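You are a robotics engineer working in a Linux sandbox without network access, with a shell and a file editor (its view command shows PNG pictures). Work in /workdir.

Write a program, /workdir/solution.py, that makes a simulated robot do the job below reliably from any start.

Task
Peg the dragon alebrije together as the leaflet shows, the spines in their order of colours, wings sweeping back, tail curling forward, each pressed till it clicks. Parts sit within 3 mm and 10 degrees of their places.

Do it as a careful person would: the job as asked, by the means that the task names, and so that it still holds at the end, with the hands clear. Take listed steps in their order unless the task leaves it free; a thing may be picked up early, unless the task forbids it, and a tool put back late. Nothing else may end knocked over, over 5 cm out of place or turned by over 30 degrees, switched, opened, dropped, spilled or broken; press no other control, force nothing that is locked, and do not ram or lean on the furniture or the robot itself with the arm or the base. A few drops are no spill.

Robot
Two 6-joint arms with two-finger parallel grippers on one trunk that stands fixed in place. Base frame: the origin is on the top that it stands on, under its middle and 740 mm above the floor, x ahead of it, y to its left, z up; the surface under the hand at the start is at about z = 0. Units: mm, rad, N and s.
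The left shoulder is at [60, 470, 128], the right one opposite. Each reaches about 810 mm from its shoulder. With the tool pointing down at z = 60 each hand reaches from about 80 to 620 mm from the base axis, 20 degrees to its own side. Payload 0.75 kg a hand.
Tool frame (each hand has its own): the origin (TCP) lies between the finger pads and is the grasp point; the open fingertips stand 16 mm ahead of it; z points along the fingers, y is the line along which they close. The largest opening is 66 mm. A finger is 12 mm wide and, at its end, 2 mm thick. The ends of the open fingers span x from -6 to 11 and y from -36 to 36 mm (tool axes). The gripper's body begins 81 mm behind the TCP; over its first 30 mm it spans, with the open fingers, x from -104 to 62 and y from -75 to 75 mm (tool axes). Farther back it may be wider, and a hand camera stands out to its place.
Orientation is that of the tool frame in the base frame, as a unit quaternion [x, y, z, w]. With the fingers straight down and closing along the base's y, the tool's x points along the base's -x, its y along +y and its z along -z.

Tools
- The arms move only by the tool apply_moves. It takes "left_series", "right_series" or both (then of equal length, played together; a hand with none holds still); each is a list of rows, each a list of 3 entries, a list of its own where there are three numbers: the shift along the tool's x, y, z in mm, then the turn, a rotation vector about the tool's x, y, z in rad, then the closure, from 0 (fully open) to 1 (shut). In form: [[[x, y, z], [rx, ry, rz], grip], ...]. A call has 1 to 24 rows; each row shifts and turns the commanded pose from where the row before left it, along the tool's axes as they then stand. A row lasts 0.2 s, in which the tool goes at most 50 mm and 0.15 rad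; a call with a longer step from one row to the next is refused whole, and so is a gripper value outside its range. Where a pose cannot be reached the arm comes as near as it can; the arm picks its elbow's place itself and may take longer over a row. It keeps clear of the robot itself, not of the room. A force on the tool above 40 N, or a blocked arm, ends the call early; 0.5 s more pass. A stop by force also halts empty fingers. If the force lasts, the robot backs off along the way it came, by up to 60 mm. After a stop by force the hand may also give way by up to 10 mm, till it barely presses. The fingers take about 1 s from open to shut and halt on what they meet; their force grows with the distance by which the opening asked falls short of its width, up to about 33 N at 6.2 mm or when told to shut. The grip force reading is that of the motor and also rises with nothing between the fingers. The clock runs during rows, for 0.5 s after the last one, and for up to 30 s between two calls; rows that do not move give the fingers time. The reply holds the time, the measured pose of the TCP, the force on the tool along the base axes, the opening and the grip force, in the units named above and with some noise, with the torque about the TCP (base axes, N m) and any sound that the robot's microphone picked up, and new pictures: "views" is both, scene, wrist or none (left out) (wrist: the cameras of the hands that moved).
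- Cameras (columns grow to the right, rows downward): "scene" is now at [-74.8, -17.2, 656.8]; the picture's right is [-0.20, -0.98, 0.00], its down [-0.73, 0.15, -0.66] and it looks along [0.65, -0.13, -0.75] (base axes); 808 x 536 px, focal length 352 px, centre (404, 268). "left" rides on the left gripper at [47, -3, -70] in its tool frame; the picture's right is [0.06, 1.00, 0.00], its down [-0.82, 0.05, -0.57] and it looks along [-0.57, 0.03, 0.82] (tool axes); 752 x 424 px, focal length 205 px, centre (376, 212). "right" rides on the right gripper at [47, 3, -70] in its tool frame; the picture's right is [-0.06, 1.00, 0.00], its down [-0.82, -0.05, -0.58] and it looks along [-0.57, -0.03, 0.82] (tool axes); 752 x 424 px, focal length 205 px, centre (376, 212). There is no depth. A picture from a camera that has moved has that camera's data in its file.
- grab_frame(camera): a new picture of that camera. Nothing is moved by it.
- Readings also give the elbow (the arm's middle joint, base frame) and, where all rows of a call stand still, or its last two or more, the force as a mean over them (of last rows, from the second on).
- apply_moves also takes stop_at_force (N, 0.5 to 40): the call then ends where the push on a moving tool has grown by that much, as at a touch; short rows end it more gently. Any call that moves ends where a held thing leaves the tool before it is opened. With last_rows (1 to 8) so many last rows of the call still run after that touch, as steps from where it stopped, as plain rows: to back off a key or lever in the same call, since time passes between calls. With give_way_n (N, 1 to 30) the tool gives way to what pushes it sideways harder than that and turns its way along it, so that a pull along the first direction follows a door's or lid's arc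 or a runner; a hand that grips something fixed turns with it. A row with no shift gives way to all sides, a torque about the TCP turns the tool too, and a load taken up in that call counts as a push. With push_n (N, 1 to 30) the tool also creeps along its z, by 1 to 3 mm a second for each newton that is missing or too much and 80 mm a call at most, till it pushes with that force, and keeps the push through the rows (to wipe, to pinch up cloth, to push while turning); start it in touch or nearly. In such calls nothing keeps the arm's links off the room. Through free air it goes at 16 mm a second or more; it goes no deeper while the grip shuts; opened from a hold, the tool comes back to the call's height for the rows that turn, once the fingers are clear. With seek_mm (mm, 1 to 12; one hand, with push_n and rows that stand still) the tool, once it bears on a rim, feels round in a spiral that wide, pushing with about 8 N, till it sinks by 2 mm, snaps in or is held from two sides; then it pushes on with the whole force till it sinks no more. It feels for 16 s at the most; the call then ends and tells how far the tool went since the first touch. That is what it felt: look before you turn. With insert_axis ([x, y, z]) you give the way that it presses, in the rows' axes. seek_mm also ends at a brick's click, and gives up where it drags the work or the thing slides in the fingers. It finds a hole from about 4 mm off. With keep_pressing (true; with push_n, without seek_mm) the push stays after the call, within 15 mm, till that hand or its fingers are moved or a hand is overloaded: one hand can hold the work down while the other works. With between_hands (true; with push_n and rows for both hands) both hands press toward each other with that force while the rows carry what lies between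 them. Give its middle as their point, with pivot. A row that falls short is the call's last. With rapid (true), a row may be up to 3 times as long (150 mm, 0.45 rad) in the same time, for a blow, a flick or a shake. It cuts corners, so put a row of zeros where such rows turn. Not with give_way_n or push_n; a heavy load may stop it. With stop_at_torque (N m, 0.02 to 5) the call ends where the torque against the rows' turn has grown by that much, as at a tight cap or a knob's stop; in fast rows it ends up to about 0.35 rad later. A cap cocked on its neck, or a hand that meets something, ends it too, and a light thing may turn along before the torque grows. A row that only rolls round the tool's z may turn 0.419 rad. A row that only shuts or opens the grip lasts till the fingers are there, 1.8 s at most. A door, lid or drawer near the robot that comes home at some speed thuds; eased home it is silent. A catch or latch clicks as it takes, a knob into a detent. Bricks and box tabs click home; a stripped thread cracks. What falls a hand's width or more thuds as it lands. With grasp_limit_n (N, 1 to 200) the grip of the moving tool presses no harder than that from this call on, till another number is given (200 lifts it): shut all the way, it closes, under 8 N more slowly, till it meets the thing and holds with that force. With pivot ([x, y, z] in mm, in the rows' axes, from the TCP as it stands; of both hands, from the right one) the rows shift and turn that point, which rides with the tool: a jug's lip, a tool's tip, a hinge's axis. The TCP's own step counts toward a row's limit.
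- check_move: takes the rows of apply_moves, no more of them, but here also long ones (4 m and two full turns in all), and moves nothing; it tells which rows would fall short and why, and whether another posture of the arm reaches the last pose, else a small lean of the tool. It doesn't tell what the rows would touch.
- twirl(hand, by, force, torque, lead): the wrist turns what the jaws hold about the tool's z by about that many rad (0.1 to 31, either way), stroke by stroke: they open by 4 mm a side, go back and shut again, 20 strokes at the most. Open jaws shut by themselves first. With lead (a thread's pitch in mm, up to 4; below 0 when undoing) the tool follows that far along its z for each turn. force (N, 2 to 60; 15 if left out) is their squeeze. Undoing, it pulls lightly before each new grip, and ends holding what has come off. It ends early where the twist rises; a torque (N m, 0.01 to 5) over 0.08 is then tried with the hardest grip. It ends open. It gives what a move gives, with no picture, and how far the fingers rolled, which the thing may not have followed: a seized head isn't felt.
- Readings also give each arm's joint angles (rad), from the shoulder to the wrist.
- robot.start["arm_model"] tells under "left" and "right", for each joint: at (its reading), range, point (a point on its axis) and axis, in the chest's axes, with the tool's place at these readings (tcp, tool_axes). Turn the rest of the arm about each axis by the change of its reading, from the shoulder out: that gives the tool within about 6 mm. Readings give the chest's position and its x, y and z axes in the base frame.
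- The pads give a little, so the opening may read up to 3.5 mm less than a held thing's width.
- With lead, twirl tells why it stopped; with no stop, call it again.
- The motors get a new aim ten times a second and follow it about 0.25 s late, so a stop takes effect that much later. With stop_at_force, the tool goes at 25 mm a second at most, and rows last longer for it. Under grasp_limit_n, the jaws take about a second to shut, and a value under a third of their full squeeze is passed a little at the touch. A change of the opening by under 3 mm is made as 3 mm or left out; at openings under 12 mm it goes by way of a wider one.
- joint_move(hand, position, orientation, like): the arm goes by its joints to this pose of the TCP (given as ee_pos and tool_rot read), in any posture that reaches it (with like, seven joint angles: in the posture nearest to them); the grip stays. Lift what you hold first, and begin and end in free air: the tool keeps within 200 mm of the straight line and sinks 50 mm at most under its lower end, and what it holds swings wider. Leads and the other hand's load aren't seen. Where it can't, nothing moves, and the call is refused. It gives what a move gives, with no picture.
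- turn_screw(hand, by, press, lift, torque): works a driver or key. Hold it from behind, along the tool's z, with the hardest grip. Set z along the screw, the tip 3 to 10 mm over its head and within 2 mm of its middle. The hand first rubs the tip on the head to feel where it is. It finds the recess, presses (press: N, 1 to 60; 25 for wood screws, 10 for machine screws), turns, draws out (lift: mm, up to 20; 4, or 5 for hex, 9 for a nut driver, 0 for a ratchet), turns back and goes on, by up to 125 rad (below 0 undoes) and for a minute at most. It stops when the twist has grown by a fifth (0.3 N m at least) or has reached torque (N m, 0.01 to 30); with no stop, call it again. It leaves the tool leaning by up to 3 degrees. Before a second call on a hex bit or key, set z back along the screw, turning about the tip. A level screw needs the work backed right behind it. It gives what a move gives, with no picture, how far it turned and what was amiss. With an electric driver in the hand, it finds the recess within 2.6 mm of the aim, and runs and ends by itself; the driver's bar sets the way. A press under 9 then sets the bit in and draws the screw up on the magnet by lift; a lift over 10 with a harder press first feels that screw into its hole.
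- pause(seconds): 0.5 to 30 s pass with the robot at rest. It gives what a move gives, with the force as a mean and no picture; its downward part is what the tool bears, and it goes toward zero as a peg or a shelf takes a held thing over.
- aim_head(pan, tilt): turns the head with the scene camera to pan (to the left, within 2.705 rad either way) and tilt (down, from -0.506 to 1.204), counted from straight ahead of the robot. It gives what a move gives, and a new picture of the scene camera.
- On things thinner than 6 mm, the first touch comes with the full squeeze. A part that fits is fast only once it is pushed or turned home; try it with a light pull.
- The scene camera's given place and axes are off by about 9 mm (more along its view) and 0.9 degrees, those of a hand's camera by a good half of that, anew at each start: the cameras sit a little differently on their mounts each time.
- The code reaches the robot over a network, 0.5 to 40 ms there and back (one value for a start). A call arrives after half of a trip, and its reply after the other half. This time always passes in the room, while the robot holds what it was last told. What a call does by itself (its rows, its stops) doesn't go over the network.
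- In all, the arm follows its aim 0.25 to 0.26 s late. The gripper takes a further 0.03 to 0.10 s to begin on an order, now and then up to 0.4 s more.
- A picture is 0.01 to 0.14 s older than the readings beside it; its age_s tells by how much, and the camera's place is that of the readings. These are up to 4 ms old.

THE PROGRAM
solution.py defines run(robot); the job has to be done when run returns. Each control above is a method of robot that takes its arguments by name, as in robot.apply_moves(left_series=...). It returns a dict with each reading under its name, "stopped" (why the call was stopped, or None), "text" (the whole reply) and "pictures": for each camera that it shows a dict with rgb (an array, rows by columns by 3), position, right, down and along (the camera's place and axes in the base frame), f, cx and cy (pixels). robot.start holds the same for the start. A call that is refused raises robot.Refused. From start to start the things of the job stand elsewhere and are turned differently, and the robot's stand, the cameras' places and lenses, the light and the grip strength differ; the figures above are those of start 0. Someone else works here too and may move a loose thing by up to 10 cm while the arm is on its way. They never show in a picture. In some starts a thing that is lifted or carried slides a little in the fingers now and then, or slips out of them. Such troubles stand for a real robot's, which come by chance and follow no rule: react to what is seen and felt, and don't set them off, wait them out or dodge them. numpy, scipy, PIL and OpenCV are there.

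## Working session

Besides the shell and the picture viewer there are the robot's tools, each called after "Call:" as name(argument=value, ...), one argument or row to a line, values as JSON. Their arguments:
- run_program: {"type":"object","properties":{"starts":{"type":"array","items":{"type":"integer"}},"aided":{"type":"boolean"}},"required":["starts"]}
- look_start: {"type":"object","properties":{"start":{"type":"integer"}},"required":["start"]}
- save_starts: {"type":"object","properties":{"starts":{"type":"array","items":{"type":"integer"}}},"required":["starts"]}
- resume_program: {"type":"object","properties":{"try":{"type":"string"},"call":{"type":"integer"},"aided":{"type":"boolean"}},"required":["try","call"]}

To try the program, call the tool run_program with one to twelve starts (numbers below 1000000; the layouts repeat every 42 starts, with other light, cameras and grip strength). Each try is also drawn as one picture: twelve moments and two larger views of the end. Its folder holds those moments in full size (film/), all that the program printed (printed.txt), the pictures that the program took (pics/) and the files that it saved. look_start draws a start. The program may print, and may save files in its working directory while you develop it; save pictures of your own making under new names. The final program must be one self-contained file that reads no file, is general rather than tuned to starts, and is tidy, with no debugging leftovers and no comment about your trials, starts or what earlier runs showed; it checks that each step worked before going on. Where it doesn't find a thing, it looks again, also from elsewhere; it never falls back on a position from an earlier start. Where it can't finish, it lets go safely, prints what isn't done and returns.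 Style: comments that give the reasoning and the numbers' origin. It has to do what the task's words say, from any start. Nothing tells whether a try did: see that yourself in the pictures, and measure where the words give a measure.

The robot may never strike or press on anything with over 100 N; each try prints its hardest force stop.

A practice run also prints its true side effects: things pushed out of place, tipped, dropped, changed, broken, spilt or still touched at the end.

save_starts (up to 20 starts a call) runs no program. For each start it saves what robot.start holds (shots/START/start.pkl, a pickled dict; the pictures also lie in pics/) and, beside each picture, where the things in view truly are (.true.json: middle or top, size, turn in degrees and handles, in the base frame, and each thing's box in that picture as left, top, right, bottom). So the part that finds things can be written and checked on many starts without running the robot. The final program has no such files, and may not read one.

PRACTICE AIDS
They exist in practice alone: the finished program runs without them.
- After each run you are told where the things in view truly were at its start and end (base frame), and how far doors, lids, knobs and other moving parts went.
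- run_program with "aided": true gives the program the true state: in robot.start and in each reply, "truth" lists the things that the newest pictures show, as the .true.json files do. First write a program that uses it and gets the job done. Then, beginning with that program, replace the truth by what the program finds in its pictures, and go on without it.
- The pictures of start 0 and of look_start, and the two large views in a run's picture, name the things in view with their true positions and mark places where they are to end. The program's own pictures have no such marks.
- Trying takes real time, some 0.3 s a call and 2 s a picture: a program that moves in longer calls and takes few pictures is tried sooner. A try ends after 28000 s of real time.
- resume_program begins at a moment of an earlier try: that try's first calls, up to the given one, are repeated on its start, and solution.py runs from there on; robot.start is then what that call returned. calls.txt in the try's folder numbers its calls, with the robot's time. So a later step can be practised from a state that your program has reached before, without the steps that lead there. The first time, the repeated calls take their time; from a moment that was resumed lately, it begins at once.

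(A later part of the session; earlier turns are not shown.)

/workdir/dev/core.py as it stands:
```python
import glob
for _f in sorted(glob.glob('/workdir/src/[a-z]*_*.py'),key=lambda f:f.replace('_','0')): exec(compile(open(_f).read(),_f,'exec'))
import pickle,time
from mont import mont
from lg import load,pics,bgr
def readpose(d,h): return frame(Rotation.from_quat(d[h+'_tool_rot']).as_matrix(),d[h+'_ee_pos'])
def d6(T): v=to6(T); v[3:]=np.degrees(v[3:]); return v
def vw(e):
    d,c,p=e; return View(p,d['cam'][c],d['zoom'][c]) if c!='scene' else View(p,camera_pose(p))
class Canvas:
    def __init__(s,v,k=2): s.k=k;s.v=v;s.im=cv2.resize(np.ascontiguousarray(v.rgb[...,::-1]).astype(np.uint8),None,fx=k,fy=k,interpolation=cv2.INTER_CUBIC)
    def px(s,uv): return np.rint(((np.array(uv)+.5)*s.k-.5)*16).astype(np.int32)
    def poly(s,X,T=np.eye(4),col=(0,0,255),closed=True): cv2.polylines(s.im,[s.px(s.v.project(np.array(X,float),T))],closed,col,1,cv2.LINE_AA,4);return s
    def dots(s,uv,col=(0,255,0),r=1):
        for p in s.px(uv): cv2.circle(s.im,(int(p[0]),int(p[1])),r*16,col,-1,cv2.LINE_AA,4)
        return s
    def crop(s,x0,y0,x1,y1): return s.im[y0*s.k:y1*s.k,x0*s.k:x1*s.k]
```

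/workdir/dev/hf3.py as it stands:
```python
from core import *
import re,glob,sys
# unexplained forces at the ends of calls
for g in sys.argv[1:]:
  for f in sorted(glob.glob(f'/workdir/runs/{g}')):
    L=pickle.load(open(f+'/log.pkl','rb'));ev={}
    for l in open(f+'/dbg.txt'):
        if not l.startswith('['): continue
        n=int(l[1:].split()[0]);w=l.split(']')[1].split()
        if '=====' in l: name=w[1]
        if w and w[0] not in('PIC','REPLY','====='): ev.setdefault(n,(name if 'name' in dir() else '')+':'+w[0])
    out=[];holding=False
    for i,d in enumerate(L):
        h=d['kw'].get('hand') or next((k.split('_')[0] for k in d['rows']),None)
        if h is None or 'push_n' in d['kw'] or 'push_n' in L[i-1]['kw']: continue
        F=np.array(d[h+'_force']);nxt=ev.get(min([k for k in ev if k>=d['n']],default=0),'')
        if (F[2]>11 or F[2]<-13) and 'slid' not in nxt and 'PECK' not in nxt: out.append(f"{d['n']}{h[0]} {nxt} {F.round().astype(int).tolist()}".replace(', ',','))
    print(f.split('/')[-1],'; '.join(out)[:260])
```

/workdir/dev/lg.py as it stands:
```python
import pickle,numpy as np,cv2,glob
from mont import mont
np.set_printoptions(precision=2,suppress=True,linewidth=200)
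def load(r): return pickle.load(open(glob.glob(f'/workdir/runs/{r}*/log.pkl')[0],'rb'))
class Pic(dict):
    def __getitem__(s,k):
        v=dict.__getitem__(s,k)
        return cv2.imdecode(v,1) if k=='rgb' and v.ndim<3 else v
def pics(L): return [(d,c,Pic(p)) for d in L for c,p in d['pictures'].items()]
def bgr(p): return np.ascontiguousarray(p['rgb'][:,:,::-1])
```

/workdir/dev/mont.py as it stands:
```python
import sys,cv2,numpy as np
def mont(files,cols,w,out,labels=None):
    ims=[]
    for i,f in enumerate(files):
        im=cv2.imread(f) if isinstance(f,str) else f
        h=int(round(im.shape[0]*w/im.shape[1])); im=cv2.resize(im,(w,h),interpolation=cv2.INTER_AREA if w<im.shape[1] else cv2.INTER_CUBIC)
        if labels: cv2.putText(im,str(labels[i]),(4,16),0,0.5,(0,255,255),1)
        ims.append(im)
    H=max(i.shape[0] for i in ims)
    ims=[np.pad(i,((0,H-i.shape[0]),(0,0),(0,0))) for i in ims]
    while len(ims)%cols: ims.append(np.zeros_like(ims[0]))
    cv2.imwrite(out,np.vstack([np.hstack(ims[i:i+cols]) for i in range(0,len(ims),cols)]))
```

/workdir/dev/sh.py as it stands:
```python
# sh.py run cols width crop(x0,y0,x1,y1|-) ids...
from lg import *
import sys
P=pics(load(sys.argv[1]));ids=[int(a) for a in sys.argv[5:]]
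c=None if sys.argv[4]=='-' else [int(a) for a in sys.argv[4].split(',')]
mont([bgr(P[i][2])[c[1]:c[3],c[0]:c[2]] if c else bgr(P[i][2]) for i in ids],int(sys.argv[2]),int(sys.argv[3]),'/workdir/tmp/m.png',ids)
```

Call:
run_program(
  starts=[24,28,29,31,32,33,34,35,36,38,39,40],
  aided=true,
)

```text
start 24: the program ran to its end; ended at 895 s after 636 calls; force stops 0; side effects: none; picture: runs/042_start24/film.png
truly, at the start (base frame, mm): dragon body middle [220.0, -120.0, 62.0], turned 123.0 degrees; red spine middle [278.0, 292.0, 28.0], turned -85.0 degrees; orange spine middle [220.0, 262.0, 31.0], turned -85.0 degrees; yellow spine middle [287.0, 193.0, 34.0], turned -85.0 degrees; green spine middle [229.0, 162.0, 35.0], turned -85.0 degrees; blue spine middle [216.0, 312.0, 34.0], turned -85.0 degrees; purple spine middle [282.0, 242.0, 31.0], turned -85.0 degrees; pink spine middle [225.0, 212.0, 28.0], turned -85.0 degrees; white horn middle [310.0, -462.0, 34.0], turned -94.0 degrees; yellow ear middle [318.0, -363.0, 39.0], turned -94.0 degrees; orange wing middle [355.0, -398.0, 56.0], turned -94.0 degrees; white horn middle [307.0, -512.0, 34.0], turned -94.0 degrees; yellow ear middle [314.0, -413.0, 39.0], turned -94.0 degrees; orange wing middle [395.0, -401.0, 56.0], turned -94.0 degrees; green tail middle [372.0, -509.0, 63.0], turned -94.0 degrees; wing drying board middle [347.0, -440.0, 9.0], turned -94.0 degrees
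truly, at the end (base frame, mm): dragon body middle [189.0, -120.0, 62.0], turned 101.0 degrees; red spine middle [196.0, -156.0, 96.0], turned 101.0 degrees; orange spine middle [191.0, -132.0, 101.0], turned 101.0 degrees; yellow spine middle [187.0, -108.0, 104.0], turned 101.0 degrees; green spine middle [182.0, -84.0, 105.0], turned 101.0 degrees; blue spine middle [178.0, -60.0, 103.0], turned 101.0 degrees; purple spine middle [173.0, -36.0, 99.0], turned 101.0 degrees; pink spine middle [168.0, -12.0, 94.0], turned 101.0 degrees; white horn middle [199.0, -242.0, 137.0], turned 105.0 degrees; yellow ear middle [186.0, -207.0, 145.0], turned 101.0 degrees; orange wing middle [214.0, -98.0, 125.0], turned 101.0 degrees; white horn middle [225.0, -236.0, 137.0], turned 106.0 degrees; yellow ear middle [225.0, -200.0, 145.0], turned 101.0 degrees; orange wing middle [157.0, -109.0, 125.0], turned 101.0 degrees; green tail middle [160.0, 32.0, 124.0], turned 100.0 degrees; wing drying board middle [348.0, -438.0, 9.0], turned -93.0 degrees
All parts have clicked home.

start 28: the program ran to its end; ended at 842 s after 585 calls; force stops 0; side effects: none; picture: runs/042_start28/film.png
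truly, at the start (base frame, mm): dragon body middle [280.0, -55.0, 62.0], turned 136.0 degrees; red spine middle [371.0, 329.0, 28.0], turned -123.0 degrees; orange spine middle [307.0, 340.0, 31.0], turned -123.0 degrees; yellow spine middle [317.0, 245.0, 34.0], turned -123.0 degrees; green spine middle [253.0, 256.0, 35.0], turned -123.0 degrees; blue spine middle [334.0, 382.0, 34.0], turned -123.0 degrees; purple spine middle [344.0, 287.0, 31.0], turned -123.0 degrees; pink spine middle [280.0, 298.0, 28.0], turned -123.0 degrees; white horn middle [213.0, -439.0, 34.0], turned -65.0 degrees; yellow ear middle [170.0, -349.0, 39.0], turned -65.0 degrees; orange wing middle [220.0, -361.0, 56.0], turned -65.0 degrees; white horn middle [234.0, -484.0, 34.0], turned -65.0 degrees; yellow ear middle [192.0, -394.0, 39.0], turned -65.0 degrees; orange wing middle [257.0, -344.0, 56.0], turned -65.0 degrees; green tail middle [289.0, -450.0, 63.0], turned -65.0 degrees; wing drying board middle [234.0, -402.0, 9.0], turned -65.0 degrees
truly, at the end (base frame, mm): dragon body middle [237.0, -45.0, 62.0], turned 147.0 degrees; red spine middle [268.0, -66.0, 96.0], turned 147.0 degrees; orange spine middle [248.0, -53.0, 101.0], turned 147.0 degrees; yellow spine middle [227.0, -39.0, 104.0], turned 147.0 degrees; green spine middle [207.0, -26.0, 105.0], turned 147.0 degrees; blue spine middle [186.0, -13.0, 103.0], turned 147.0 degrees; purple spine middle [166.0, 1.0, 99.0], turned 147.0 degrees; pink spine middle [145.0, 14.0, 94.0], turned 147.0 degrees; white horn middle [331.0, -123.0, 137.0], turned 149.0 degrees; yellow ear middle [298.0, -109.0, 145.0], turned 147.0 degrees; orange wing middle [239.0, -12.0, 125.0], turned 147.0 degrees; white horn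 middle [346.0, -100.0, 137.0], turned 151.0 degrees; yellow ear middle [319.0, -75.0, 145.0], turned 147.0 degrees; orange wing middle [207.0, -61.0, 125.0], turned 147.0 degrees; green tail middle [107.0, 39.0, 124.0], turned 147.0 degrees; wing drying board middle [239.0, -398.0, 9.0], turned -65.0 degrees
All parts have clicked home.

start 29: the program ran to its end; ended at 829 s after 580 calls; force stops 0; side effects: none; picture: runs/042_start29/film.png
truly, at the start (base frame, mm): dragon body middle [223.0, -2.0, 62.0], turned 128.0 degrees; red spine middle [246.0, 369.0, 28.0], turned -61.0 degrees; orange spine middle [206.0, 318.0, 31.0], turned -61.0 degrees; yellow spine middle [295.0, 282.0, 34.0], turned -61.0 degrees; green spine middle [255.0, 231.0, 35.0], turned -61.0 degrees; blue spine middle [181.0, 361.0, 34.0], turned -61.0 degrees; purple spine middle [271.0, 326.0, 31.0], turned -61.0 degrees; pink spine middle [231.0, 274.0, 28.0], turned -61.0 degrees; white horn middle [248.0, -379.0, 34.0], turned -92.0 degrees; yellow ear middle [250.0, -279.0, 39.0], turned -92.0 degrees; orange wing middle [290.0, -312.0, 56.0], turned -92.0 degrees; white horn middle [246.0, -429.0, 34.0], turned -92.0 degrees; yellow ear middle [249.0, -329.0, 39.0], turned -92.0 degrees; orange wing middle [330.0, -313.0, 56.0], turned -92.0 degrees; green tail middle [312.0, -423.0, 63.0], turned -92.0 degrees; spine drying board middle [244.0, 311.0, 9.0], turned -61.0 degrees
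truly, at the end (base frame, mm): dragon body middle [235.0, -47.0, 62.0], turned 146.0 degrees; red spine middle [266.0, -68.0, 96.0], turned 146.0 degrees; orange spine middle [246.0, -55.0, 101.0], turned 146.0 degrees; yellow spine middle [226.0, -41.0, 104.0], turned 146.0 degrees; green spine middle [205.0, -27.0, 105.0], turned 146.0 degrees; blue spine middle [185.0, -14.0, 103.0], turned 146.0 degrees; purple spine middle [165.0, 0.0, 99.0], turned 146.0 degrees; pink spine middle [144.0, 14.0, 94.0], turned 146.0 degrees; white horn middle [329.0, -126.0, 137.0], turned 150.0 degrees; yellow ear middle [295.0, -112.0, 145.0], turned 146.0 degrees; orange wing middle [238.0, -14.0, 125.0], turned 146.0 degrees; white horn middle [344.0, -104.0, 137.0], turned 148.0 degrees; yellow ear middle [317.0, -78.0, 145.0], turned 146.0 degrees; orange wing middle [205.0, -62.0, 125.0], turned 146.0 degrees; green tail middle [107.0, 39.0, 124.0], turned 146.0 degrees; wing drying board middle [288.0, -350.0, 9.0], turned -91.0 degrees
All parts have clicked home.

start 31: the program ran to its end; ended at 834 s after 598 calls; force stops 0; side effects: none; picture: runs/042_start31/film.png
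truly, at the start (base frame, mm): dragon body middle [236.0, -104.0, 62.0], turned 50.0 degrees; red spine middle [458.0, 277.0, 28.0], turned -115.0 degrees; orange spine middle [393.0, 280.0, 31.0], turned -115.0 degrees; yellow spine middle [416.0, 187.0, 34.0], turned -115.0 degrees; green spine middle [351.0, 189.0, 35.0], turned -115.0 degrees; blue spine middle [414.0, 325.0, 34.0], turned -115.0 degrees; purple spine middle [437.0, 232.0, 31.0], turned -115.0 degrees; pink spine middle [372.0, 235.0, 28.0], turned -115.0 degrees; white horn middle [279.0, -431.0, 34.0], turned -98.0 degrees; yellow ear middle [293.0, -332.0, 39.0], turned -98.0 degrees; orange wing middle [328.0, -369.0, 56.0], turned -98.0 degrees; white horn middle [272.0, -480.0, 34.0], turned -98.0 degrees; yellow ear middle [286.0, -381.0, 39.0], turned -98.0 degrees; orange wing middle [368.0, -375.0, 56.0], turned -98.0 degrees; green tail middle [337.0, -482.0, 63.0], turned -98.0 degrees; wing drying board middle [317.0, -411.0, 9.0], turned -98.0 degrees
truly, at the end (base frame, mm): dragon body middle [136.0, -118.0, 62.0], turned 53.0 degrees; red spine middle [113.0, -148.0, 96.0], turned 53.0 degrees; orange spine middle [128.0, -128.0, 101.0], turned 53.0 degrees; yellow spine middle [143.0, -109.0, 104.0], turned 53.0 degrees; green spine middle [157.0, -89.0, 105.0], turned 52.0 degrees; blue spine middle [172.0, -69.0, 103.0], turned 53.0 degrees; purple spine middle [187.0, -50.0, 99.0], turned 53.0 degrees; pink spine middle [202.0, -30.0, 94.0], turned 53.0 degrees; white horn middle [52.0, -206.0, 137.0], turned 52.0 degrees; yellow ear middle [68.0, -174.0, 145.0], turned 53.0 degrees; orange wing middle [169.0, -122.0, 125.0], turned 53.0 degrees; white horn middle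 [73.0, -223.0, 137.0], turned 51.0 degrees; yellow ear middle [100.0, -198.0, 145.0], turned 53.0 degrees; orange wing middle [122.0, -87.0, 125.0], turned 53.0 degrees; green tail middle [229.0, 6.0, 124.0], turned 53.0 degrees; wing drying board middle [317.0, -409.0, 9.0], turned -98.0 degrees
All parts have clicked home.

start 32: the program ran to its end; ended at 898 s after 629 calls; force stops 0; side effects: none; picture: runs/042_start32/film.png
truly, at the start (base frame, mm): dragon body middle [324.0, -4.0, 62.0], turned -117.0 degrees; red spine middle [310.0, 429.0, 28.0], turned -62.0 degrees; orange spine middle [268.0, 378.0, 31.0], turned -62.0 degrees; yellow spine middle [357.0, 340.0, 34.0], turned -62.0 degrees; green spine middle [315.0, 290.0, 35.0], turned -62.0 degrees; blue spine middle [245.0, 422.0, 34.0], turned -62.0 degrees; purple spine middle [333.0, 384.0, 31.0], turned -62.0 degrees; pink spine middle [292.0, 334.0, 28.0], turned -62.0 degrees; white horn middle [428.0, -380.0, 34.0], turned -58.0 degrees; yellow ear middle [376.0, -295.0, 39.0], turned -58.0 degrees; orange wing middle [427.0, -302.0, 56.0], turned -58.0 degrees; white horn middle [455.0, -423.0, 34.0], turned -58.0 degrees; yellow ear middle [402.0, -338.0, 39.0], turned -58.0 degrees; orange wing middle [461.0, -281.0, 56.0], turned -58.0 degrees; green tail middle [506.0, -382.0, 63.0], turned -58.0 degrees; wing drying board middle [445.0, -341.0, 9.0], turned -58.0 degrees
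truly, at the end (base frame, mm): dragon body middle [251.0, -69.0, 62.0], turned 178.0 degrees; red spine middle [288.0, -70.0, 96.0], turned 178.0 degrees; orange spine middle [264.0, -69.0, 101.0], turned 178.0 degrees; yellow spine middle [239.0, -68.0, 104.0], turned 178.0 degrees; green spine middle [215.0, -67.0, 105.0], turned 178.0 degrees; blue spine middle [190.0, -66.0, 103.0], turned 178.0 degrees; purple spine middle [166.0, -66.0, 99.0], turned 178.0 degrees; pink spine middle [141.0, -65.0, 94.0], turned 177.0 degrees; white horn middle [372.0, -87.0, 137.0], turned 172.0 degrees; yellow ear middle [335.0, -92.0, 145.0], turned 178.0 degrees; orange wing middle [235.0, -39.0, 125.0], turned 178.0 degrees; white horn middle [373.0, -60.0, 137.0], turned -177.0 degrees; yellow ear middle [337.0, -52.0, 145.0], turned 178.0 degrees; orange wing middle [233.0, -97.0, 125.0], turned 178.0 degrees; green tail middle [96.0, -63.0, 124.0], turned 178.0 degrees; spine drying board middle [312.0, 369.0, 9.0], turned -62.0 degrees
All parts have clicked home.

start 33: the program ran to its end; ended at 805 s after 557 calls; force stops 0; side effects: none; picture: runs/042_start33/film.png
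truly, at the start (base frame, mm): dragon body middle [203.0, -15.0, 62.0], turned 66.0 degrees; red spine middle [382.0, 374.0, 28.0], turned -114.0 degrees; orange spine middle [317.0, 376.0, 31.0], turned -114.0 degrees; yellow spine middle [342.0, 283.0, 34.0], turned -114.0 degrees; green spine middle [277.0, 284.0, 35.0], turned -114.0 degrees; blue spine middle [337.0, 421.0, 34.0], turned -114.0 degrees; purple spine middle [362.0, 329.0, 31.0], turned -114.0 degrees; pink spine middle [297.0, 330.0, 28.0], turned -114.0 degrees; white horn middle [197.0, -360.0, 34.0], turned -67.0 degrees; yellow ear middle [159.0, -268.0, 39.0], turned -67.0 degrees; orange wing middle [208.0, -282.0, 56.0], turned -67.0 degrees; white horn middle [216.0, -407.0, 34.0], turned -67.0 degrees; yellow ear middle [178.0, -314.0, 39.0], turned -67.0 degrees; orange wing middle [245.0, -267.0, 56.0], turned -67.0 degrees; green tail middle [274.0, -374.0, 63.0], turned -67.0 degrees; leaflet middle [580.0, -36.0, 133.0], turned -93.0 degrees
truly, at the end (base frame, mm): dragon body middle [148.0, -114.0, 62.0], turned 50.0 degrees; red spine middle [124.0, -142.0, 96.0], turned 50.0 degrees; orange spine middle [139.0, -123.0, 101.0], turned 50.0 degrees; yellow spine middle [155.0, -105.0, 104.0], turned 50.0 degrees; green spine middle [171.0, -86.0, 105.0], turned 50.0 degrees; blue spine middle [187.0, -67.0, 103.0], turned 50.0 degrees; purple spine middle [203.0, -49.0, 99.0], turned 50.0 degrees; pink spine middle [218.0, -30.0, 94.0], turned 50.0 degrees; white horn middle [59.0, -198.0, 137.0], turned 50.0 degrees; yellow ear middle [77.0, -166.0, 145.0], turned 50.0 degrees; orange wing middle [181.0, -120.0, 125.0], turned 50.0 degrees; white horn middle [80.0,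 -215.0, 137.0], turned 49.0 degrees; yellow ear middle [108.0, -192.0, 145.0], turned 50.0 degrees; orange wing middle [136.0, -82.0, 125.0], turned 50.0 degrees; green tail middle [248.0, 5.0, 124.0], turned 50.0 degrees; spine drying board middle [340.0, 338.0, 9.0], turned -114.0 degrees
All parts have clicked home.

start 34: the program ran to its end; ended at 829 s after 559 calls; force stops 0; side effects: none; picture: runs/042_start34/film.png
truly, at the start (base frame, mm): dragon body middle [249.0, 49.0, 62.0], turned -129.0 degrees; red spine middle [313.0, 409.0, 28.0], turned -88.0 degrees; orange spine middle [255.0, 382.0, 31.0], turned -88.0 degrees; yellow spine middle [318.0, 310.0, 34.0], turned -88.0 degrees; green spine middle [259.0, 282.0, 35.0], turned -88.0 degrees; blue spine middle [252.0, 432.0, 34.0], turned -88.0 degrees; purple spine middle [316.0, 360.0, 31.0], turned -88.0 degrees; pink spine middle [257.0, 332.0, 28.0], turned -88.0 degrees; white horn middle [292.0, -344.0, 34.0], turned -79.0 degrees; yellow ear middle [272.0, -246.0, 39.0], turned -79.0 degrees; orange wing middle [318.0, -270.0, 56.0], turned -79.0 degrees; white horn middle [301.0, -393.0, 34.0], turned -79.0 degrees; yellow ear middle [282.0, -295.0, 39.0], turned -79.0 degrees; orange wing middle [357.0, -262.0, 56.0], turned -79.0 degrees; green tail middle [364.0, -373.0, 63.0], turned -79.0 degrees; spine drying board middle [286.0, 358.0, 9.0], turned -88.0 degrees
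truly, at the end (base frame, mm): dragon body middle [241.0, -55.0, 62.0], turned -173.0 degrees; red spine middle [278.0, -50.0, 96.0], turned -173.0 degrees; orange spine middle [254.0, -53.0, 101.0], turned -173.0 degrees; yellow spine middle [230.0, -56.0, 104.0], turned -173.0 degrees; green spine middle [205.0, -59.0, 105.0], turned -173.0 degrees; blue spine middle [181.0, -62.0, 103.0], turned -173.0 degrees; purple spine middle [157.0, -65.0, 99.0], turned -173.0 degrees; pink spine middle [133.0, -68.0, 94.0], turned -173.0 degrees; white horn middle [363.0, -53.0, 137.0], turned -148.0 degrees; yellow ear middle [329.0, -64.0, 145.0], turned -173.0 degrees; orange wing middle [221.0, -28.0, 125.0], turned -173.0 degrees; white horn middle [360.0, -26.0, 137.0], turned -159.0 degrees; yellow ear middle [324.0, -24.0, 145.0], turned -173.0 degrees; orange wing middle [228.0, -86.0, 125.0], turned -173.0 degrees; green tail middle [88.0, -74.0, 124.0], turned -173.0 degrees; spine drying board middle [288.0, 359.0, 9.0], turned -87.0 degrees
All parts have clicked home.

start 35: the program ran to its end; ended at 1054 s after 726 calls; force stops 0; side effects: none; picture: runs/042_start35/film.png
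truly, at the start (base frame, mm): dragon body middle [251.0, 52.0, 62.0], turned -47.0 degrees; red spine middle [344.0, 408.0, 28.0], turned -68.0 degrees; orange spine middle [297.0, 363.0, 31.0], turned -68.0 degrees; yellow spine middle [381.0, 315.0, 34.0], turned -68.0 degrees; green spine middle [334.0, 270.0, 35.0], turned -68.0 degrees; blue spine middle [279.0, 409.0, 34.0], turned -68.0 degrees; purple spine middle [362.0, 362.0, 31.0], turned -68.0 degrees; pink spine middle [316.0, 316.0, 28.0], turned -68.0 degrees; white horn middle [240.0, -310.0, 34.0], turned -99.0 degrees; yellow ear middle [256.0, -211.0, 39.0], turned -99.0 degrees; orange wing middle [290.0, -249.0, 56.0], turned -99.0 degrees; white horn middle [232.0, -359.0, 34.0], turned -99.0 degrees; yellow ear middle [248.0, -261.0, 39.0], turned -99.0 degrees; orange wing middle [330.0, -256.0, 56.0], turned -99.0 degrees; green tail middle [297.0, -362.0, 63.0], turned -99.0 degrees; wing drying board middle [278.0, -291.0, 9.0], turned -99.0 degrees
truly, at the end (base frame, mm): dragon body middle [112.0, -99.0, 62.0], turned 60.0 degrees; red spine middle [93.0, -132.0, 96.0], turned 60.0 degrees; orange spine middle [105.0, -111.0, 101.0], turned 60.0 degrees; yellow spine middle [118.0, -89.0, 104.0], turned 60.0 degrees; green spine middle [130.0, -68.0, 105.0], turned 60.0 degrees; blue spine middle [142.0, -47.0, 103.0], turned 60.0 degrees; purple spine middle [154.0, -26.0, 99.0], turned 60.0 degrees; pink spine middle [167.0, -5.0, 94.0], turned 61.0 degrees; white horn middle [39.0, -198.0, 137.0], turned 45.0 degrees; yellow ear middle [52.0, -163.0, 145.0], turned 60.0 degrees; orange wing middle [145.0, -100.0, 125.0], turned 60.0 degrees; white horn middle [63.0, -211.0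, 137.0], turned 32.0 degrees; yellow ear middle [86.0, -183.0, 145.0], turned 60.0 degrees; orange wing middle [95.0, -71.0, 125.0], turned 60.0 degrees; green tail middle [190.0, 35.0, 124.0], turned 60.0 degrees; spine drying board middle [338.0, 350.0, 9.0], turned -68.0 degrees
horn: the dragon is not where it was
horn: the dragon is not where it was
ear: the dragon is not where it was
All parts have clicked home.

start 36: the program ran to its end; ended at 831 s after 585 calls; force stops 0; side effects: none; picture: runs/042_start36/film.png
truly, at the start (base frame, mm): dragon body middle [239.0, -75.0, 62.0], turned -4.0 degrees; red spine middle [504.0, 242.0, 28.0], turned -120.0 degrees; orange spine middle [439.0, 251.0, 31.0], turned -120.0 degrees; yellow spine middle [453.0, 156.0, 34.0], turned -120.0 degrees; green spine middle [389.0, 164.0, 35.0], turned -120.0 degrees; blue spine middle [465.0, 294.0, 34.0], turned -120.0 degrees; purple spine middle [478.0, 199.0, 31.0], turned -120.0 degrees; pink spine middle [414.0, 207.0, 28.0], turned -120.0 degrees; white horn middle [270.0, -496.0, 34.0], turned -76.0 degrees; yellow ear middle [246.0, -399.0, 39.0], turned -76.0 degrees; orange wing middle [292.0, -420.0, 56.0], turned -76.0 degrees; white horn middle [282.0, -544.0, 34.0], turned -76.0 degrees; yellow ear middle [258.0, -447.0, 39.0], turned -76.0 degrees; orange wing middle [331.0, -411.0, 56.0], turned -76.0 degrees; green tail middle [343.0, -521.0, 63.0], turned -76.0 degrees; spine drying board middle [453.0, 214.0, 9.0], turned -120.0 degrees
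truly, at the end (base frame, mm): dragon body middle [128.0, -100.0, 62.0], turned 53.0 degrees; red spine middle [105.0, -130.0, 96.0], turned 53.0 degrees; orange spine middle [120.0, -111.0, 101.0], turned 53.0 degrees; yellow spine middle [135.0, -91.0, 104.0], turned 53.0 degrees; green spine middle [150.0, -72.0, 105.0], turned 53.0 degrees; blue spine middle [164.0, -52.0, 103.0], turned 53.0 degrees; purple spine middle [179.0, -33.0, 99.0], turned 52.0 degrees; pink spine middle [194.0, -13.0, 94.0], turned 53.0 degrees; white horn middle [43.0, -189.0, 137.0], turned 52.0 degrees; yellow ear middle [60.0, -156.0, 145.0], turned 53.0 degrees; orange wing middle [161.0, -105.0, 125.0], turned 53.0 degrees; white horn middle [65.0, -205.0, 137.0], turned 52.0 degrees; yellow ear middle [92.0, -180.0, 145.0], turned 53.0 degrees; orange wing middle [115.0, -70.0, 125.0], turned 53.0 degrees; green tail middle [222.0, 23.0, 124.0], turned 53.0 degrees; wing drying board middle [305.0, -461.0, 9.0], turned -76.0 degrees
All parts have clicked home.

start 38: the program ran to its end; ended at 809 s after 542 calls; force stops 0; side effects: none; picture: runs/042_start38/film.png
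truly, at the start (base frame, mm): dragon body middle [314.0, 95.0, 62.0], turned -161.0 degrees; red spine middle [295.0, 435.0, 28.0], turned -54.0 degrees; orange spine middle [262.0, 379.0, 31.0], turned -54.0 degrees; yellow spine middle [355.0, 355.0, 34.0], turned -54.0 degrees; green spine middle [321.0, 299.0, 35.0], turned -54.0 degrees; blue spine middle [232.0, 420.0, 34.0], turned -54.0 degrees; purple spine middle [325.0, 395.0, 31.0], turned -54.0 degrees; pink spine middle [292.0, 339.0, 28.0], turned -54.0 degrees; white horn middle [237.0, -349.0, 34.0], turned -67.0 degrees; yellow ear middle [198.0, -257.0, 39.0], turned -67.0 degrees; orange wing middle [248.0, -271.0, 56.0], turned -67.0 degrees; white horn middle [256.0, -395.0, 34.0], turned -67.0 degrees; yellow ear middle [218.0, -303.0, 39.0], turned -67.0 degrees; orange wing middle [284.0, -256.0, 56.0], turned -67.0 degrees; green tail middle [313.0, -363.0, 63.0], turned -67.0 degrees; spine drying board middle [301.0, 377.0, 9.0], turned -54.0 degrees
truly, at the end (base frame, mm): dragon body middle [211.0, -3.0, 62.0], turned 142.0 degrees; red spine middle [241.0, -26.0, 96.0], turned 142.0 degrees; orange spine middle [221.0, -11.0, 101.0], turned 142.0 degrees; yellow spine middle [202.0, 4.0, 104.0], turned 142.0 degrees; green spine middle [182.0, 19.0, 105.0], turned 142.0 degrees; blue spine middle [163.0, 34.0, 103.0], turned 142.0 degrees; purple spine middle [144.0, 49.0, 99.0], turned 142.0 degrees; pink spine middle [124.0, 64.0, 94.0], turned 143.0 degrees; white horn middle [299.0, -88.0, 137.0], turned 143.0 degrees; yellow ear middle [266.0, -71.0, 145.0], turned 142.0 degrees; orange wing middle [215.0, 30.0, 125.0], turned 143.0 degrees; white horn middle [315.0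, -66.0, 137.0], turned 142.0 degrees; yellow ear middle [291.0, -39.0, 145.0], turned 142.0 degrees; orange wing middle [180.0, -16.0, 125.0], turned 142.0 degrees; green tail middle [88.0, 92.0, 124.0], turned 142.0 degrees; spine drying board middle [304.0, 377.0, 9.0], turned -54.0 degrees
wing: the dragon is not where it was
All parts have clicked home.

start 39: the program ran to its end; ended at 938 s after 670 calls; force stops 0; side effects: none; picture: runs/042_start39/film.png
truly, at the start (base frame, mm): dragon body middle [241.0, -72.0, 62.0], turned -158.0 degrees; red spine middle [353.0, 280.0, 28.0], turned -126.0 degrees; orange spine middle [290.0, 295.0, 31.0], turned -126.0 degrees; yellow spine middle [294.0, 199.0, 34.0], turned -126.0 degrees; green spine middle [231.0, 214.0, 35.0], turned -126.0 degrees; blue spine middle [319.0, 335.0, 34.0], turned -126.0 degrees; purple spine middle [324.0, 239.0, 31.0], turned -126.0 degrees; pink spine middle [260.0, 254.0, 28.0], turned -126.0 degrees; white horn middle [352.0, -370.0, 34.0], turned -70.0 degrees; yellow ear middle [318.0, -276.0, 39.0], turned -70.0 degrees; orange wing middle [366.0, -293.0, 56.0], turned -70.0 degrees; white horn middle [369.0, -417.0, 34.0], turned -70.0 degrees; yellow ear middle [335.0, -323.0, 39.0], turned -70.0 degrees; orange wing middle [404.0, -279.0, 56.0], turned -70.0 degrees; green tail middle [427.0, -388.0, 63.0], turned -70.0 degrees; wing drying board middle [376.0, -335.0, 9.0], turned -70.0 degrees
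truly, at the end (base frame, mm): dragon body middle [224.0, -61.0, 62.0], turned 140.0 degrees; red spine middle [253.0, -85.0, 96.0], turned 141.0 degrees; orange spine middle [234.0, -70.0, 101.0], turned 140.0 degrees; yellow spine middle [215.0, -54.0, 104.0], turned 140.0 degrees; green spine middle [197.0, -38.0, 105.0], turned 140.0 degrees; blue spine middle [178.0, -23.0, 103.0], turned 140.0 degrees; purple spine middle [159.0, -7.0, 99.0], turned 140.0 degrees; pink spine middle [140.0, 8.0, 94.0], turned 140.0 degrees; white horn middle [309.0, -149.0, 137.0], turned 141.0 degrees; yellow ear middle [277.0, -131.0, 145.0], turned 140.0 degrees; orange wing middle [230.0, -29.0, 125.0], turned 140.0 degrees; white horn middle [326.0, -128.0, 137.0], turned 141.0 degrees; yellow ear middle [303.0, -101.0, 145.0], turned 140.0 degrees; orange wing middle [193.0, -73.0, 125.0], turned 140.0 degrees; green tail middle [105.0, 37.0, 124.0], turned 140.0 degrees; wing drying board middle [376.0, -332.0, 9.0], turned -70.0 degrees
All parts have clicked home.

start 40: the program ran to its end; ended at 258 s after 125 calls; force stops 0; side effects: none; picture: runs/042_start40/film.png
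truly, at the start (base frame, mm): dragon body middle [232.0, 41.0, 62.0], turned 147.0 degrees; red spine middle [263.0, 423.0, 28.0], turned -100.0 degrees; orange spine middle [199.0, 408.0, 31.0], turned -100.0 degrees; yellow spine middle [246.0, 324.0, 34.0], turned -100.0 degrees; green spine middle [182.0, 310.0, 35.0], turned -100.0 degrees; blue spine middle [208.0, 458.0, 34.0], turned -100.0 degrees; purple spine middle [254.0, 374.0, 31.0], turned -100.0 degrees; pink spine middle [191.0, 359.0, 28.0], turned -100.0 degrees; white horn middle [177.0, -262.0, 34.0], turned -126.0 degrees; yellow ear middle [235.0, -180.0, 39.0], turned -126.0 degrees; orange wing middle [249.0, -230.0, 56.0], turned -126.0 degrees; white horn middle [148.0, -302.0, 34.0], turned -126.0 degrees; yellow ear middle [206.0, -221.0, 39.0], turned -126.0 degrees; orange wing middle [281.0, -253.0, 56.0], turned -126.0 degrees; green tail middle [205.0, -334.0, 63.0], turned -126.0 degrees; spine drying board middle [225.0, 379.0, 9.0], turned -100.0 degrees
truly, at the end (base frame, mm): dragon body middle [230.0, 44.0, 62.0], turned 147.0 degrees; red spine middle [262.0, 23.0, 96.0], turned 147.0 degrees; orange spine middle [200.0, 409.0, 31.0], turned -100.0 degrees; yellow spine middle [246.0, 324.0, 34.0], turned -100.0 degrees; green spine middle [182.0, 310.0, 35.0], turned -100.0 degrees; blue spine middle [209.0, 458.0, 34.0], turned -100.0 degrees; purple spine middle [255.0, 373.0, 31.0], turned -100.0 degrees; pink spine middle [191.0, 359.0, 28.0], turned -100.0 degrees; white horn middle [177.0, -262.0, 34.0], turned -126.0 degrees; yellow ear middle [235.0, -180.0, 39.0], turned -126.0 degrees; orange wing middle [249.0, -230.0, 56.0], turned -126.0 degrees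; white horn middle [148.0, -302.0, 34.0], turned -126.0 degrees; yellow ear middle [206.0, -221.0, 39.0], turned -126.0 degrees; orange wing middle [281.0, -253.0, 56.0], turned -126.0 degrees; green tail middle [205.0, -334.0, 63.0], turned -126.0 degrees; spine drying board middle [225.0, 379.0, 9.0], turned -100.0 degrees
orange spine: the robot refused a move (it found no way there; nothing moved)
orange spine: the robot refused a move (it found no way there; nothing moved)
orange spine: the robot refused a move (it found no way there; nothing moved)
orange spine: the robot refused a move (it found no way there; nothing moved)
orange spine: the robot refused a move (it found no way there; nothing moved)
orange spine: the robot refused a move (it found no way there; nothing moved)
Not done: orange spine, yellow spine, green spine, blue spine, purple spine, pink spine, horn, horn, ear, ear, tail, wing, wing
```

```bash
cd /workdir; n=$(grep -n "TROUBLE" runs/042_start40/dbg.txt | head -1 | cut -d: -f1); sed -n "$((n-12)),$((n+1))p" runs/042_start40/dbg.txt | grep -v "PIC\|rough" | cut -c1-170; cd dev; python - <<'E'
from core import *
L=load('042_start40');k=[i for i,d in enumerate(L) if d['call']=='aim_head'][2]
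for d in L[k-9:k]: print(d['n'],d['call'],d['left_ee_pos'],d['left_joint angles'],d['kw'].get('position'),d['left_elbow'])
E
grep -i "refus" ../runs/042_start40/calls.txt | head -3 | cut -c1-400; tail -25 ../runs/042_start40/calls.txt | cut -c1-200 | head -12
```

```text
[61 132]   press 13 3.8 [ 1.75 -3.09 14.75] 6.7
[62 134]   press 18 4.1 [ 0.11  1.2  18.99] 6.7
[63 136]   press 24 4.1 [-0.24  3.4  25.89] 7.0
[64 138] REPLY None ['heard: snap']
[64 138]   press 30 7.8 [-0.33  4.   29.67] 7.0
[69 142] ===== orange spine board
[69 142] room orange spine 73
[70 144]   travel left [195.2  397.9  126.21] room 120 0
[72 150] left left board innov [-0.58 -0.79 -0.34 -0.01  0.01 -0.02] True -> [ 227.36  381.38 -100.45]
[74 152] left left board innov [-0.47 -0.04  0.04 -0.07 -0.01  0.08] True -> [ 227.51  381.6  -100.47]
[75 153] TROUBLE the robot refused a move (it found no way there; nothing moved)
[75 153] ===== orange spine board
68 joint_move [259.1, 25.8, 129.5] [1.112, 0.469, 0.0, 1.236, 0.091, 1.435, -2.604] [260.0, 23.0, 148.0] [144.0, 301.1, 368.7]
69 apply_moves [260.5, 23.7, 176.1] [1.112, 0.468, 0.0, 1.082, 0.091, 1.588, -2.592] None [144.0, 301.1, 368.7]
70 apply_moves [260.5, 23.6, 176.5] [1.112, 0.468, 0.0, 1.082, 0.091, 1.588, -2.592] None [142.9, 301.0, 368.9]
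71 apply_moves [196.1, 399.6, 126.3] [0.363, -0.651, 0.0, 2.484, 0.089, 1.325, -1.388] None [-65.9, 517.9, 403.1]
72 apply_moves [196.0, 399.7, 125.3] [0.363, -0.651, 0.0, 2.485, 0.089, 1.323, -1.388] None [-65.9, 517.9, 403.1]
73 apply_moves [196.2, 400.0, 80.3] [0.368, -0.579, 0.0, 2.608, 0.091, 1.127, -1.382] None [-47.0, 511.0, 411.9]
74 apply_moves [196.1, 400.0, 80.1] [0.368, -0.579, 0.0, 2.608, 0.091, 1.127, -1.382] None [-47.0, 511.0, 411.9]
75 joint_move [194.4, 396.9, 58.3] [0.398, -0.534, 0.0, 2.663, 0.091, 1.018, -1.344] [194.0, 396.0, 58.0] [-33.1, 509.0, 417.0]
76 apply_moves [286.9, 462.3, 295.4] [-0.038, -0.394, 0.0, 1.742, 0.087, 1.822, -0.03] None [-0.2, 467.8, 428.0]
95 204.1 s apply_moves
96 205.0 s apply_moves
97 209.6 s apply_moves
98 211.1 s apply_moves
99 211.8 s apply_moves
100 212.8 s joint_move
101 217.5 s apply_moves
102 218.5 s aim_head
103 221.9 s apply_moves
104 224.4 s apply_moves
105 225.4 s apply_moves
106 229.9 s apply_moves
```

```bash
cd /workdir; for r in 042_start35 042_start38; do for n in $(grep -n "TROUBLE" runs/$r/dbg.txt | cut -d: -f1); do sed -n "$((n-18)),$((n))p" runs/$r/dbg.txt | grep -v "PIC\|rough\|travel\|held\|right board" | cut -c1-150 | tail -7; echo; done; done; grep " hold " runs/042_start35/dbg.txt; python dev/hf3.py 2>/dev/null; cd dev; python hf3.py '042_*'; cat hs.py
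```

```text
[319 476] closed 10.8 [-1.01 -1.74  3.18] [ 0.61 -0.32  1.53  0.04  0.19 -0.21]
[322 479]   board 36 3
[323 484] right dragon innov [ 2.12  1.51  2.63 -0.13  1.73 -0.14] False -> [262.01  35.41  11.34]
[324 487] right dragon innov [-0.59 -1.26  3.65 -0.14  1.44 -0.4 ] False -> [261.68  34.06  10.94]
[325 489] right dragon innov [ 0.18 -0.16  3.82 -0.14  1.46 -0.1 ] False -> [261.89  33.93  10.84]
[326 493] right dragon innov [-0.7   0.3   4.28 -0.04  1.92  0.18] False -> [261.15  34.1   11.02]
[326 493] TROUBLE the dragon is not where it was

[394 594] closed 10.8 [2.39 0.97 3.25] [ 0.38 -0.18  0.14  0.13  0.21 -0.19]
[397 597]   board 40 -3
[398 602] right dragon innov [ 0.29 -1.13  2.12 -0.13  1.31  0.52] False -> [262.02  33.28  12.03]
[399 605] right dragon innov [-0.86 -1.18  3.   -0.13  1.17 -0.2 ] False -> [261.42  31.94  11.83]
[400 607] right dragon innov [ 0.11 -0.01  3.21 -0.13  1.16 -0.  ] False -> [261.53  31.95  11.82]
[401 610] right dragon innov [ 0.24 -0.12  3.52 -0.08  1.39  0.  ] False -> [261.79  31.89  11.82]
[401 610] TROUBLE the dragon is not where it was

[463 699] closed 5.8 [-0.63 -2.27  3.3 ] [-0.01  0.34  1.69 -0.23  0.21  0.08]
[466 702]   board 45 1
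[467 707] right dragon innov [-0.68 -2.15  3.03 -0.12  0.54  0.79] False -> [261.52  29.68  12.99]
[468 711] right dragon innov [-0.72  0.19  2.3  -0.12  0.77 -0.3 ] False -> [260.77  29.7   12.69]
[469 713] right dragon innov [ 0.2  -0.23  2.52 -0.11  0.75  0.  ] False -> [261.01  29.52  12.69]
[470 716] right dragon innov [-0.14 -0.27  2.98 -0.1   1.24  0.09] False -> [260.94  29.22  12.78]
[470 716] TROUBLE the dragon is not where it was

[466 684] closed 5.7 [1.01 0.08 5.4 ] [ 0.46 -0.55  1.37 -0.02  0.19  0.35]
[470 688]   board 39 9
[472 697] NOT SEEN dragon
[473 701] NOT SEEN dragon
[474 704] NOT SEEN dragon
[475 708] NOT SEEN dragon
[475 708] TROUBLE the dragon is not where it was

[308 463] hold [ 7.07 -9.29  7.41] [ 2.59  0.12 -1.25 -1.36  0.89 -0.1 ]
[345 533] hold [  7.83 -10.59   7.45] [ 1.64  1.4  -1.49 -1.58  0.87 -0.21]
[420 644] hold [ 7.28 -9.79  8.11] [ 1.42  0.87 -1.42 -1.91  0.92 -0.23]
[485 746] hold [ 7.06 -9.73  8.26] [ 2.34  1.72 -1.51 -1.41  0.69 -0.23]
042_start24 
042_start28 
042_start29 
042_start31 
042_start32 
042_start33 
042_start34 
042_start35 
042_start36 
042_start38 
042_start39 
042_start40 
from core import *
import sys,glob,re,os
# hs.py GLOBS : horn spin (relative to board, then to dragon) through each mounting
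for g in sys.argv[1:]:
  for f in sorted(glob.glob(f'/workdir/runs/{g}*/dbg.txt')):
    run=f.split('/')[-2];txt=open(f).read().split('\n')
    marks=[(int(l[1:].split()[0]),l) for l in txt if '=====' in l]
    L=None
    for k,(n,l) in enumerate(marks):
        if 'horn board' not in l: continue
        n1=next((m for m,l2 in marks[k+1:] if 'board' in l2),9999)
        L=L or load(run);o=[]
        for d in L:
            if n<d['n']<=n1+8 and 'right' in d['pictures'] and d.get('truth'):
                T=d['tool']['right'];c=[t for t in d['truth'] if 'horn' in t['name']]
                if not c: continue
                t=min(c,key=lambda t:np.linalg.norm((t['centre']-T[:3,3])[:2]))
                if np.linalg.norm((t['centre']-T[:3,3])[:2])>15: continue
                rel=np.degrees(wrap(np.radians(t['yaw'])-yaw_of(T@DOWN)+np.pi/2))
                o.append(f"{rel:.0f}{'/%d'%t['tilt'] if t['tilt']>1 else ''}{'h' if 8<d['right_grip_width']<14 else ''}")
        print(run,' '.join(o[:16]))
```

```bash
cd /workdir; n=$(grep -n "TROUBLE" runs/042_start38/dbg.txt | head -1 | cut -d: -f1); sed -n "$((n-16)),$((n+24))p" runs/042_start38/dbg.txt | cut -c1-130; cd dev;  python sh.py 042_start38 3 500 - $(sed -n "$((n-16)),$((n+24))p" ../runs/042_start38/dbg.txt | grep PIC | awk '{print $4}' | head -9) >/dev/null
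```

```text
[470 688]   held 0.96 [0. 0.] [-0. -0.  0.] 5.7
[470 688]   board 39 9
[470 688] NOT SEEN right board
[470 688]   travel right [ 320.79 -109.39  197.2 ] room 84 0
[472 697] PIC 96 right
[472 697]   held 0.82 [0. 0.] [-0. -0.  0.] 5.7
[472 697] NOT SEEN dragon
[472 697]   travel right [318.37 -95.73 239.19] room 86 0
[473 701] PIC 97 right
[473 701] NOT SEEN dragon
[473 701]   travel right [332.74 -98.06 239.23] room 80 0
[474 704] PIC 98 right
[474 704] NOT SEEN dragon
[474 704]   travel right [310.2  -84.13 239.07] room 83 0
[475 708] PIC 99 right
[475 708] NOT SEEN dragon
[475 708] TROUBLE the dragon is not where it was
[475 708] ===== wing hand
[475 708]   travel right [ 288.18 -463.05  299.64] room 95 0
[477 713] PIC 100 scene
[477 713] rough dragon 0.55 [208.11   1.35] 143.81827315547588
[477 713] rough left board 0.84 [306.26 375.11] -53.89259446139247
[477 713] rough right board 1.04 [ 272.76 -314.31] -66.64662491983518
[477 713] survey dragon [147.57  -0.22   0.     0.     0.    -3.44]
[477 713]   travel left [220.44  19.34 236.33] room 88 0
[478 718] PIC 101 left
[478 718] left dragon innov [-4.85 -0.2  -0.03  0.1  -0.04 -1.47] True -> [212.42  -1.22 142.37]
[478 718]   travel left [288.48 473.39 298.05] room 110 0
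[479 724] survey left board [0. 0. 0. 0. 0. 0.]
[479 724] survey right board [6.84 5.76 0.   0.   0.   0.  ]
[479 724] room wing 56
[479 724]   travel right [199.47 -32.6  197.33] room 75 0
[480 729] PIC 102 right
[480 729]   held 0.76 [1.5  1.72] [-1.1  -1.52  1.72] 5.7
[480 729] right dragon innov [-1.03  0.15  0.12 -0.09  0.14 -0.03] True -> [212.63  -1.62 142.36]
[482 732] PIC 103 right
[482 732]   held 0.76 [1.5  1.72] [-1.1  -1.52  1.72] 5.7
[482 732] right dragon innov [-0.27  0.07  0.5   0.    0.02  0.04] True -> [212.69  -1.7  142.38]
[486 735]   hover [[0.2, -0.4, -2.5], [-0.1, -0.3, -1.3]] [-0.46  0.07  0.13]
[487 736] PECK wing (0, 0) 2 [-5.33  1.58  6.2 ]
[491 739] PIC 104 right
```

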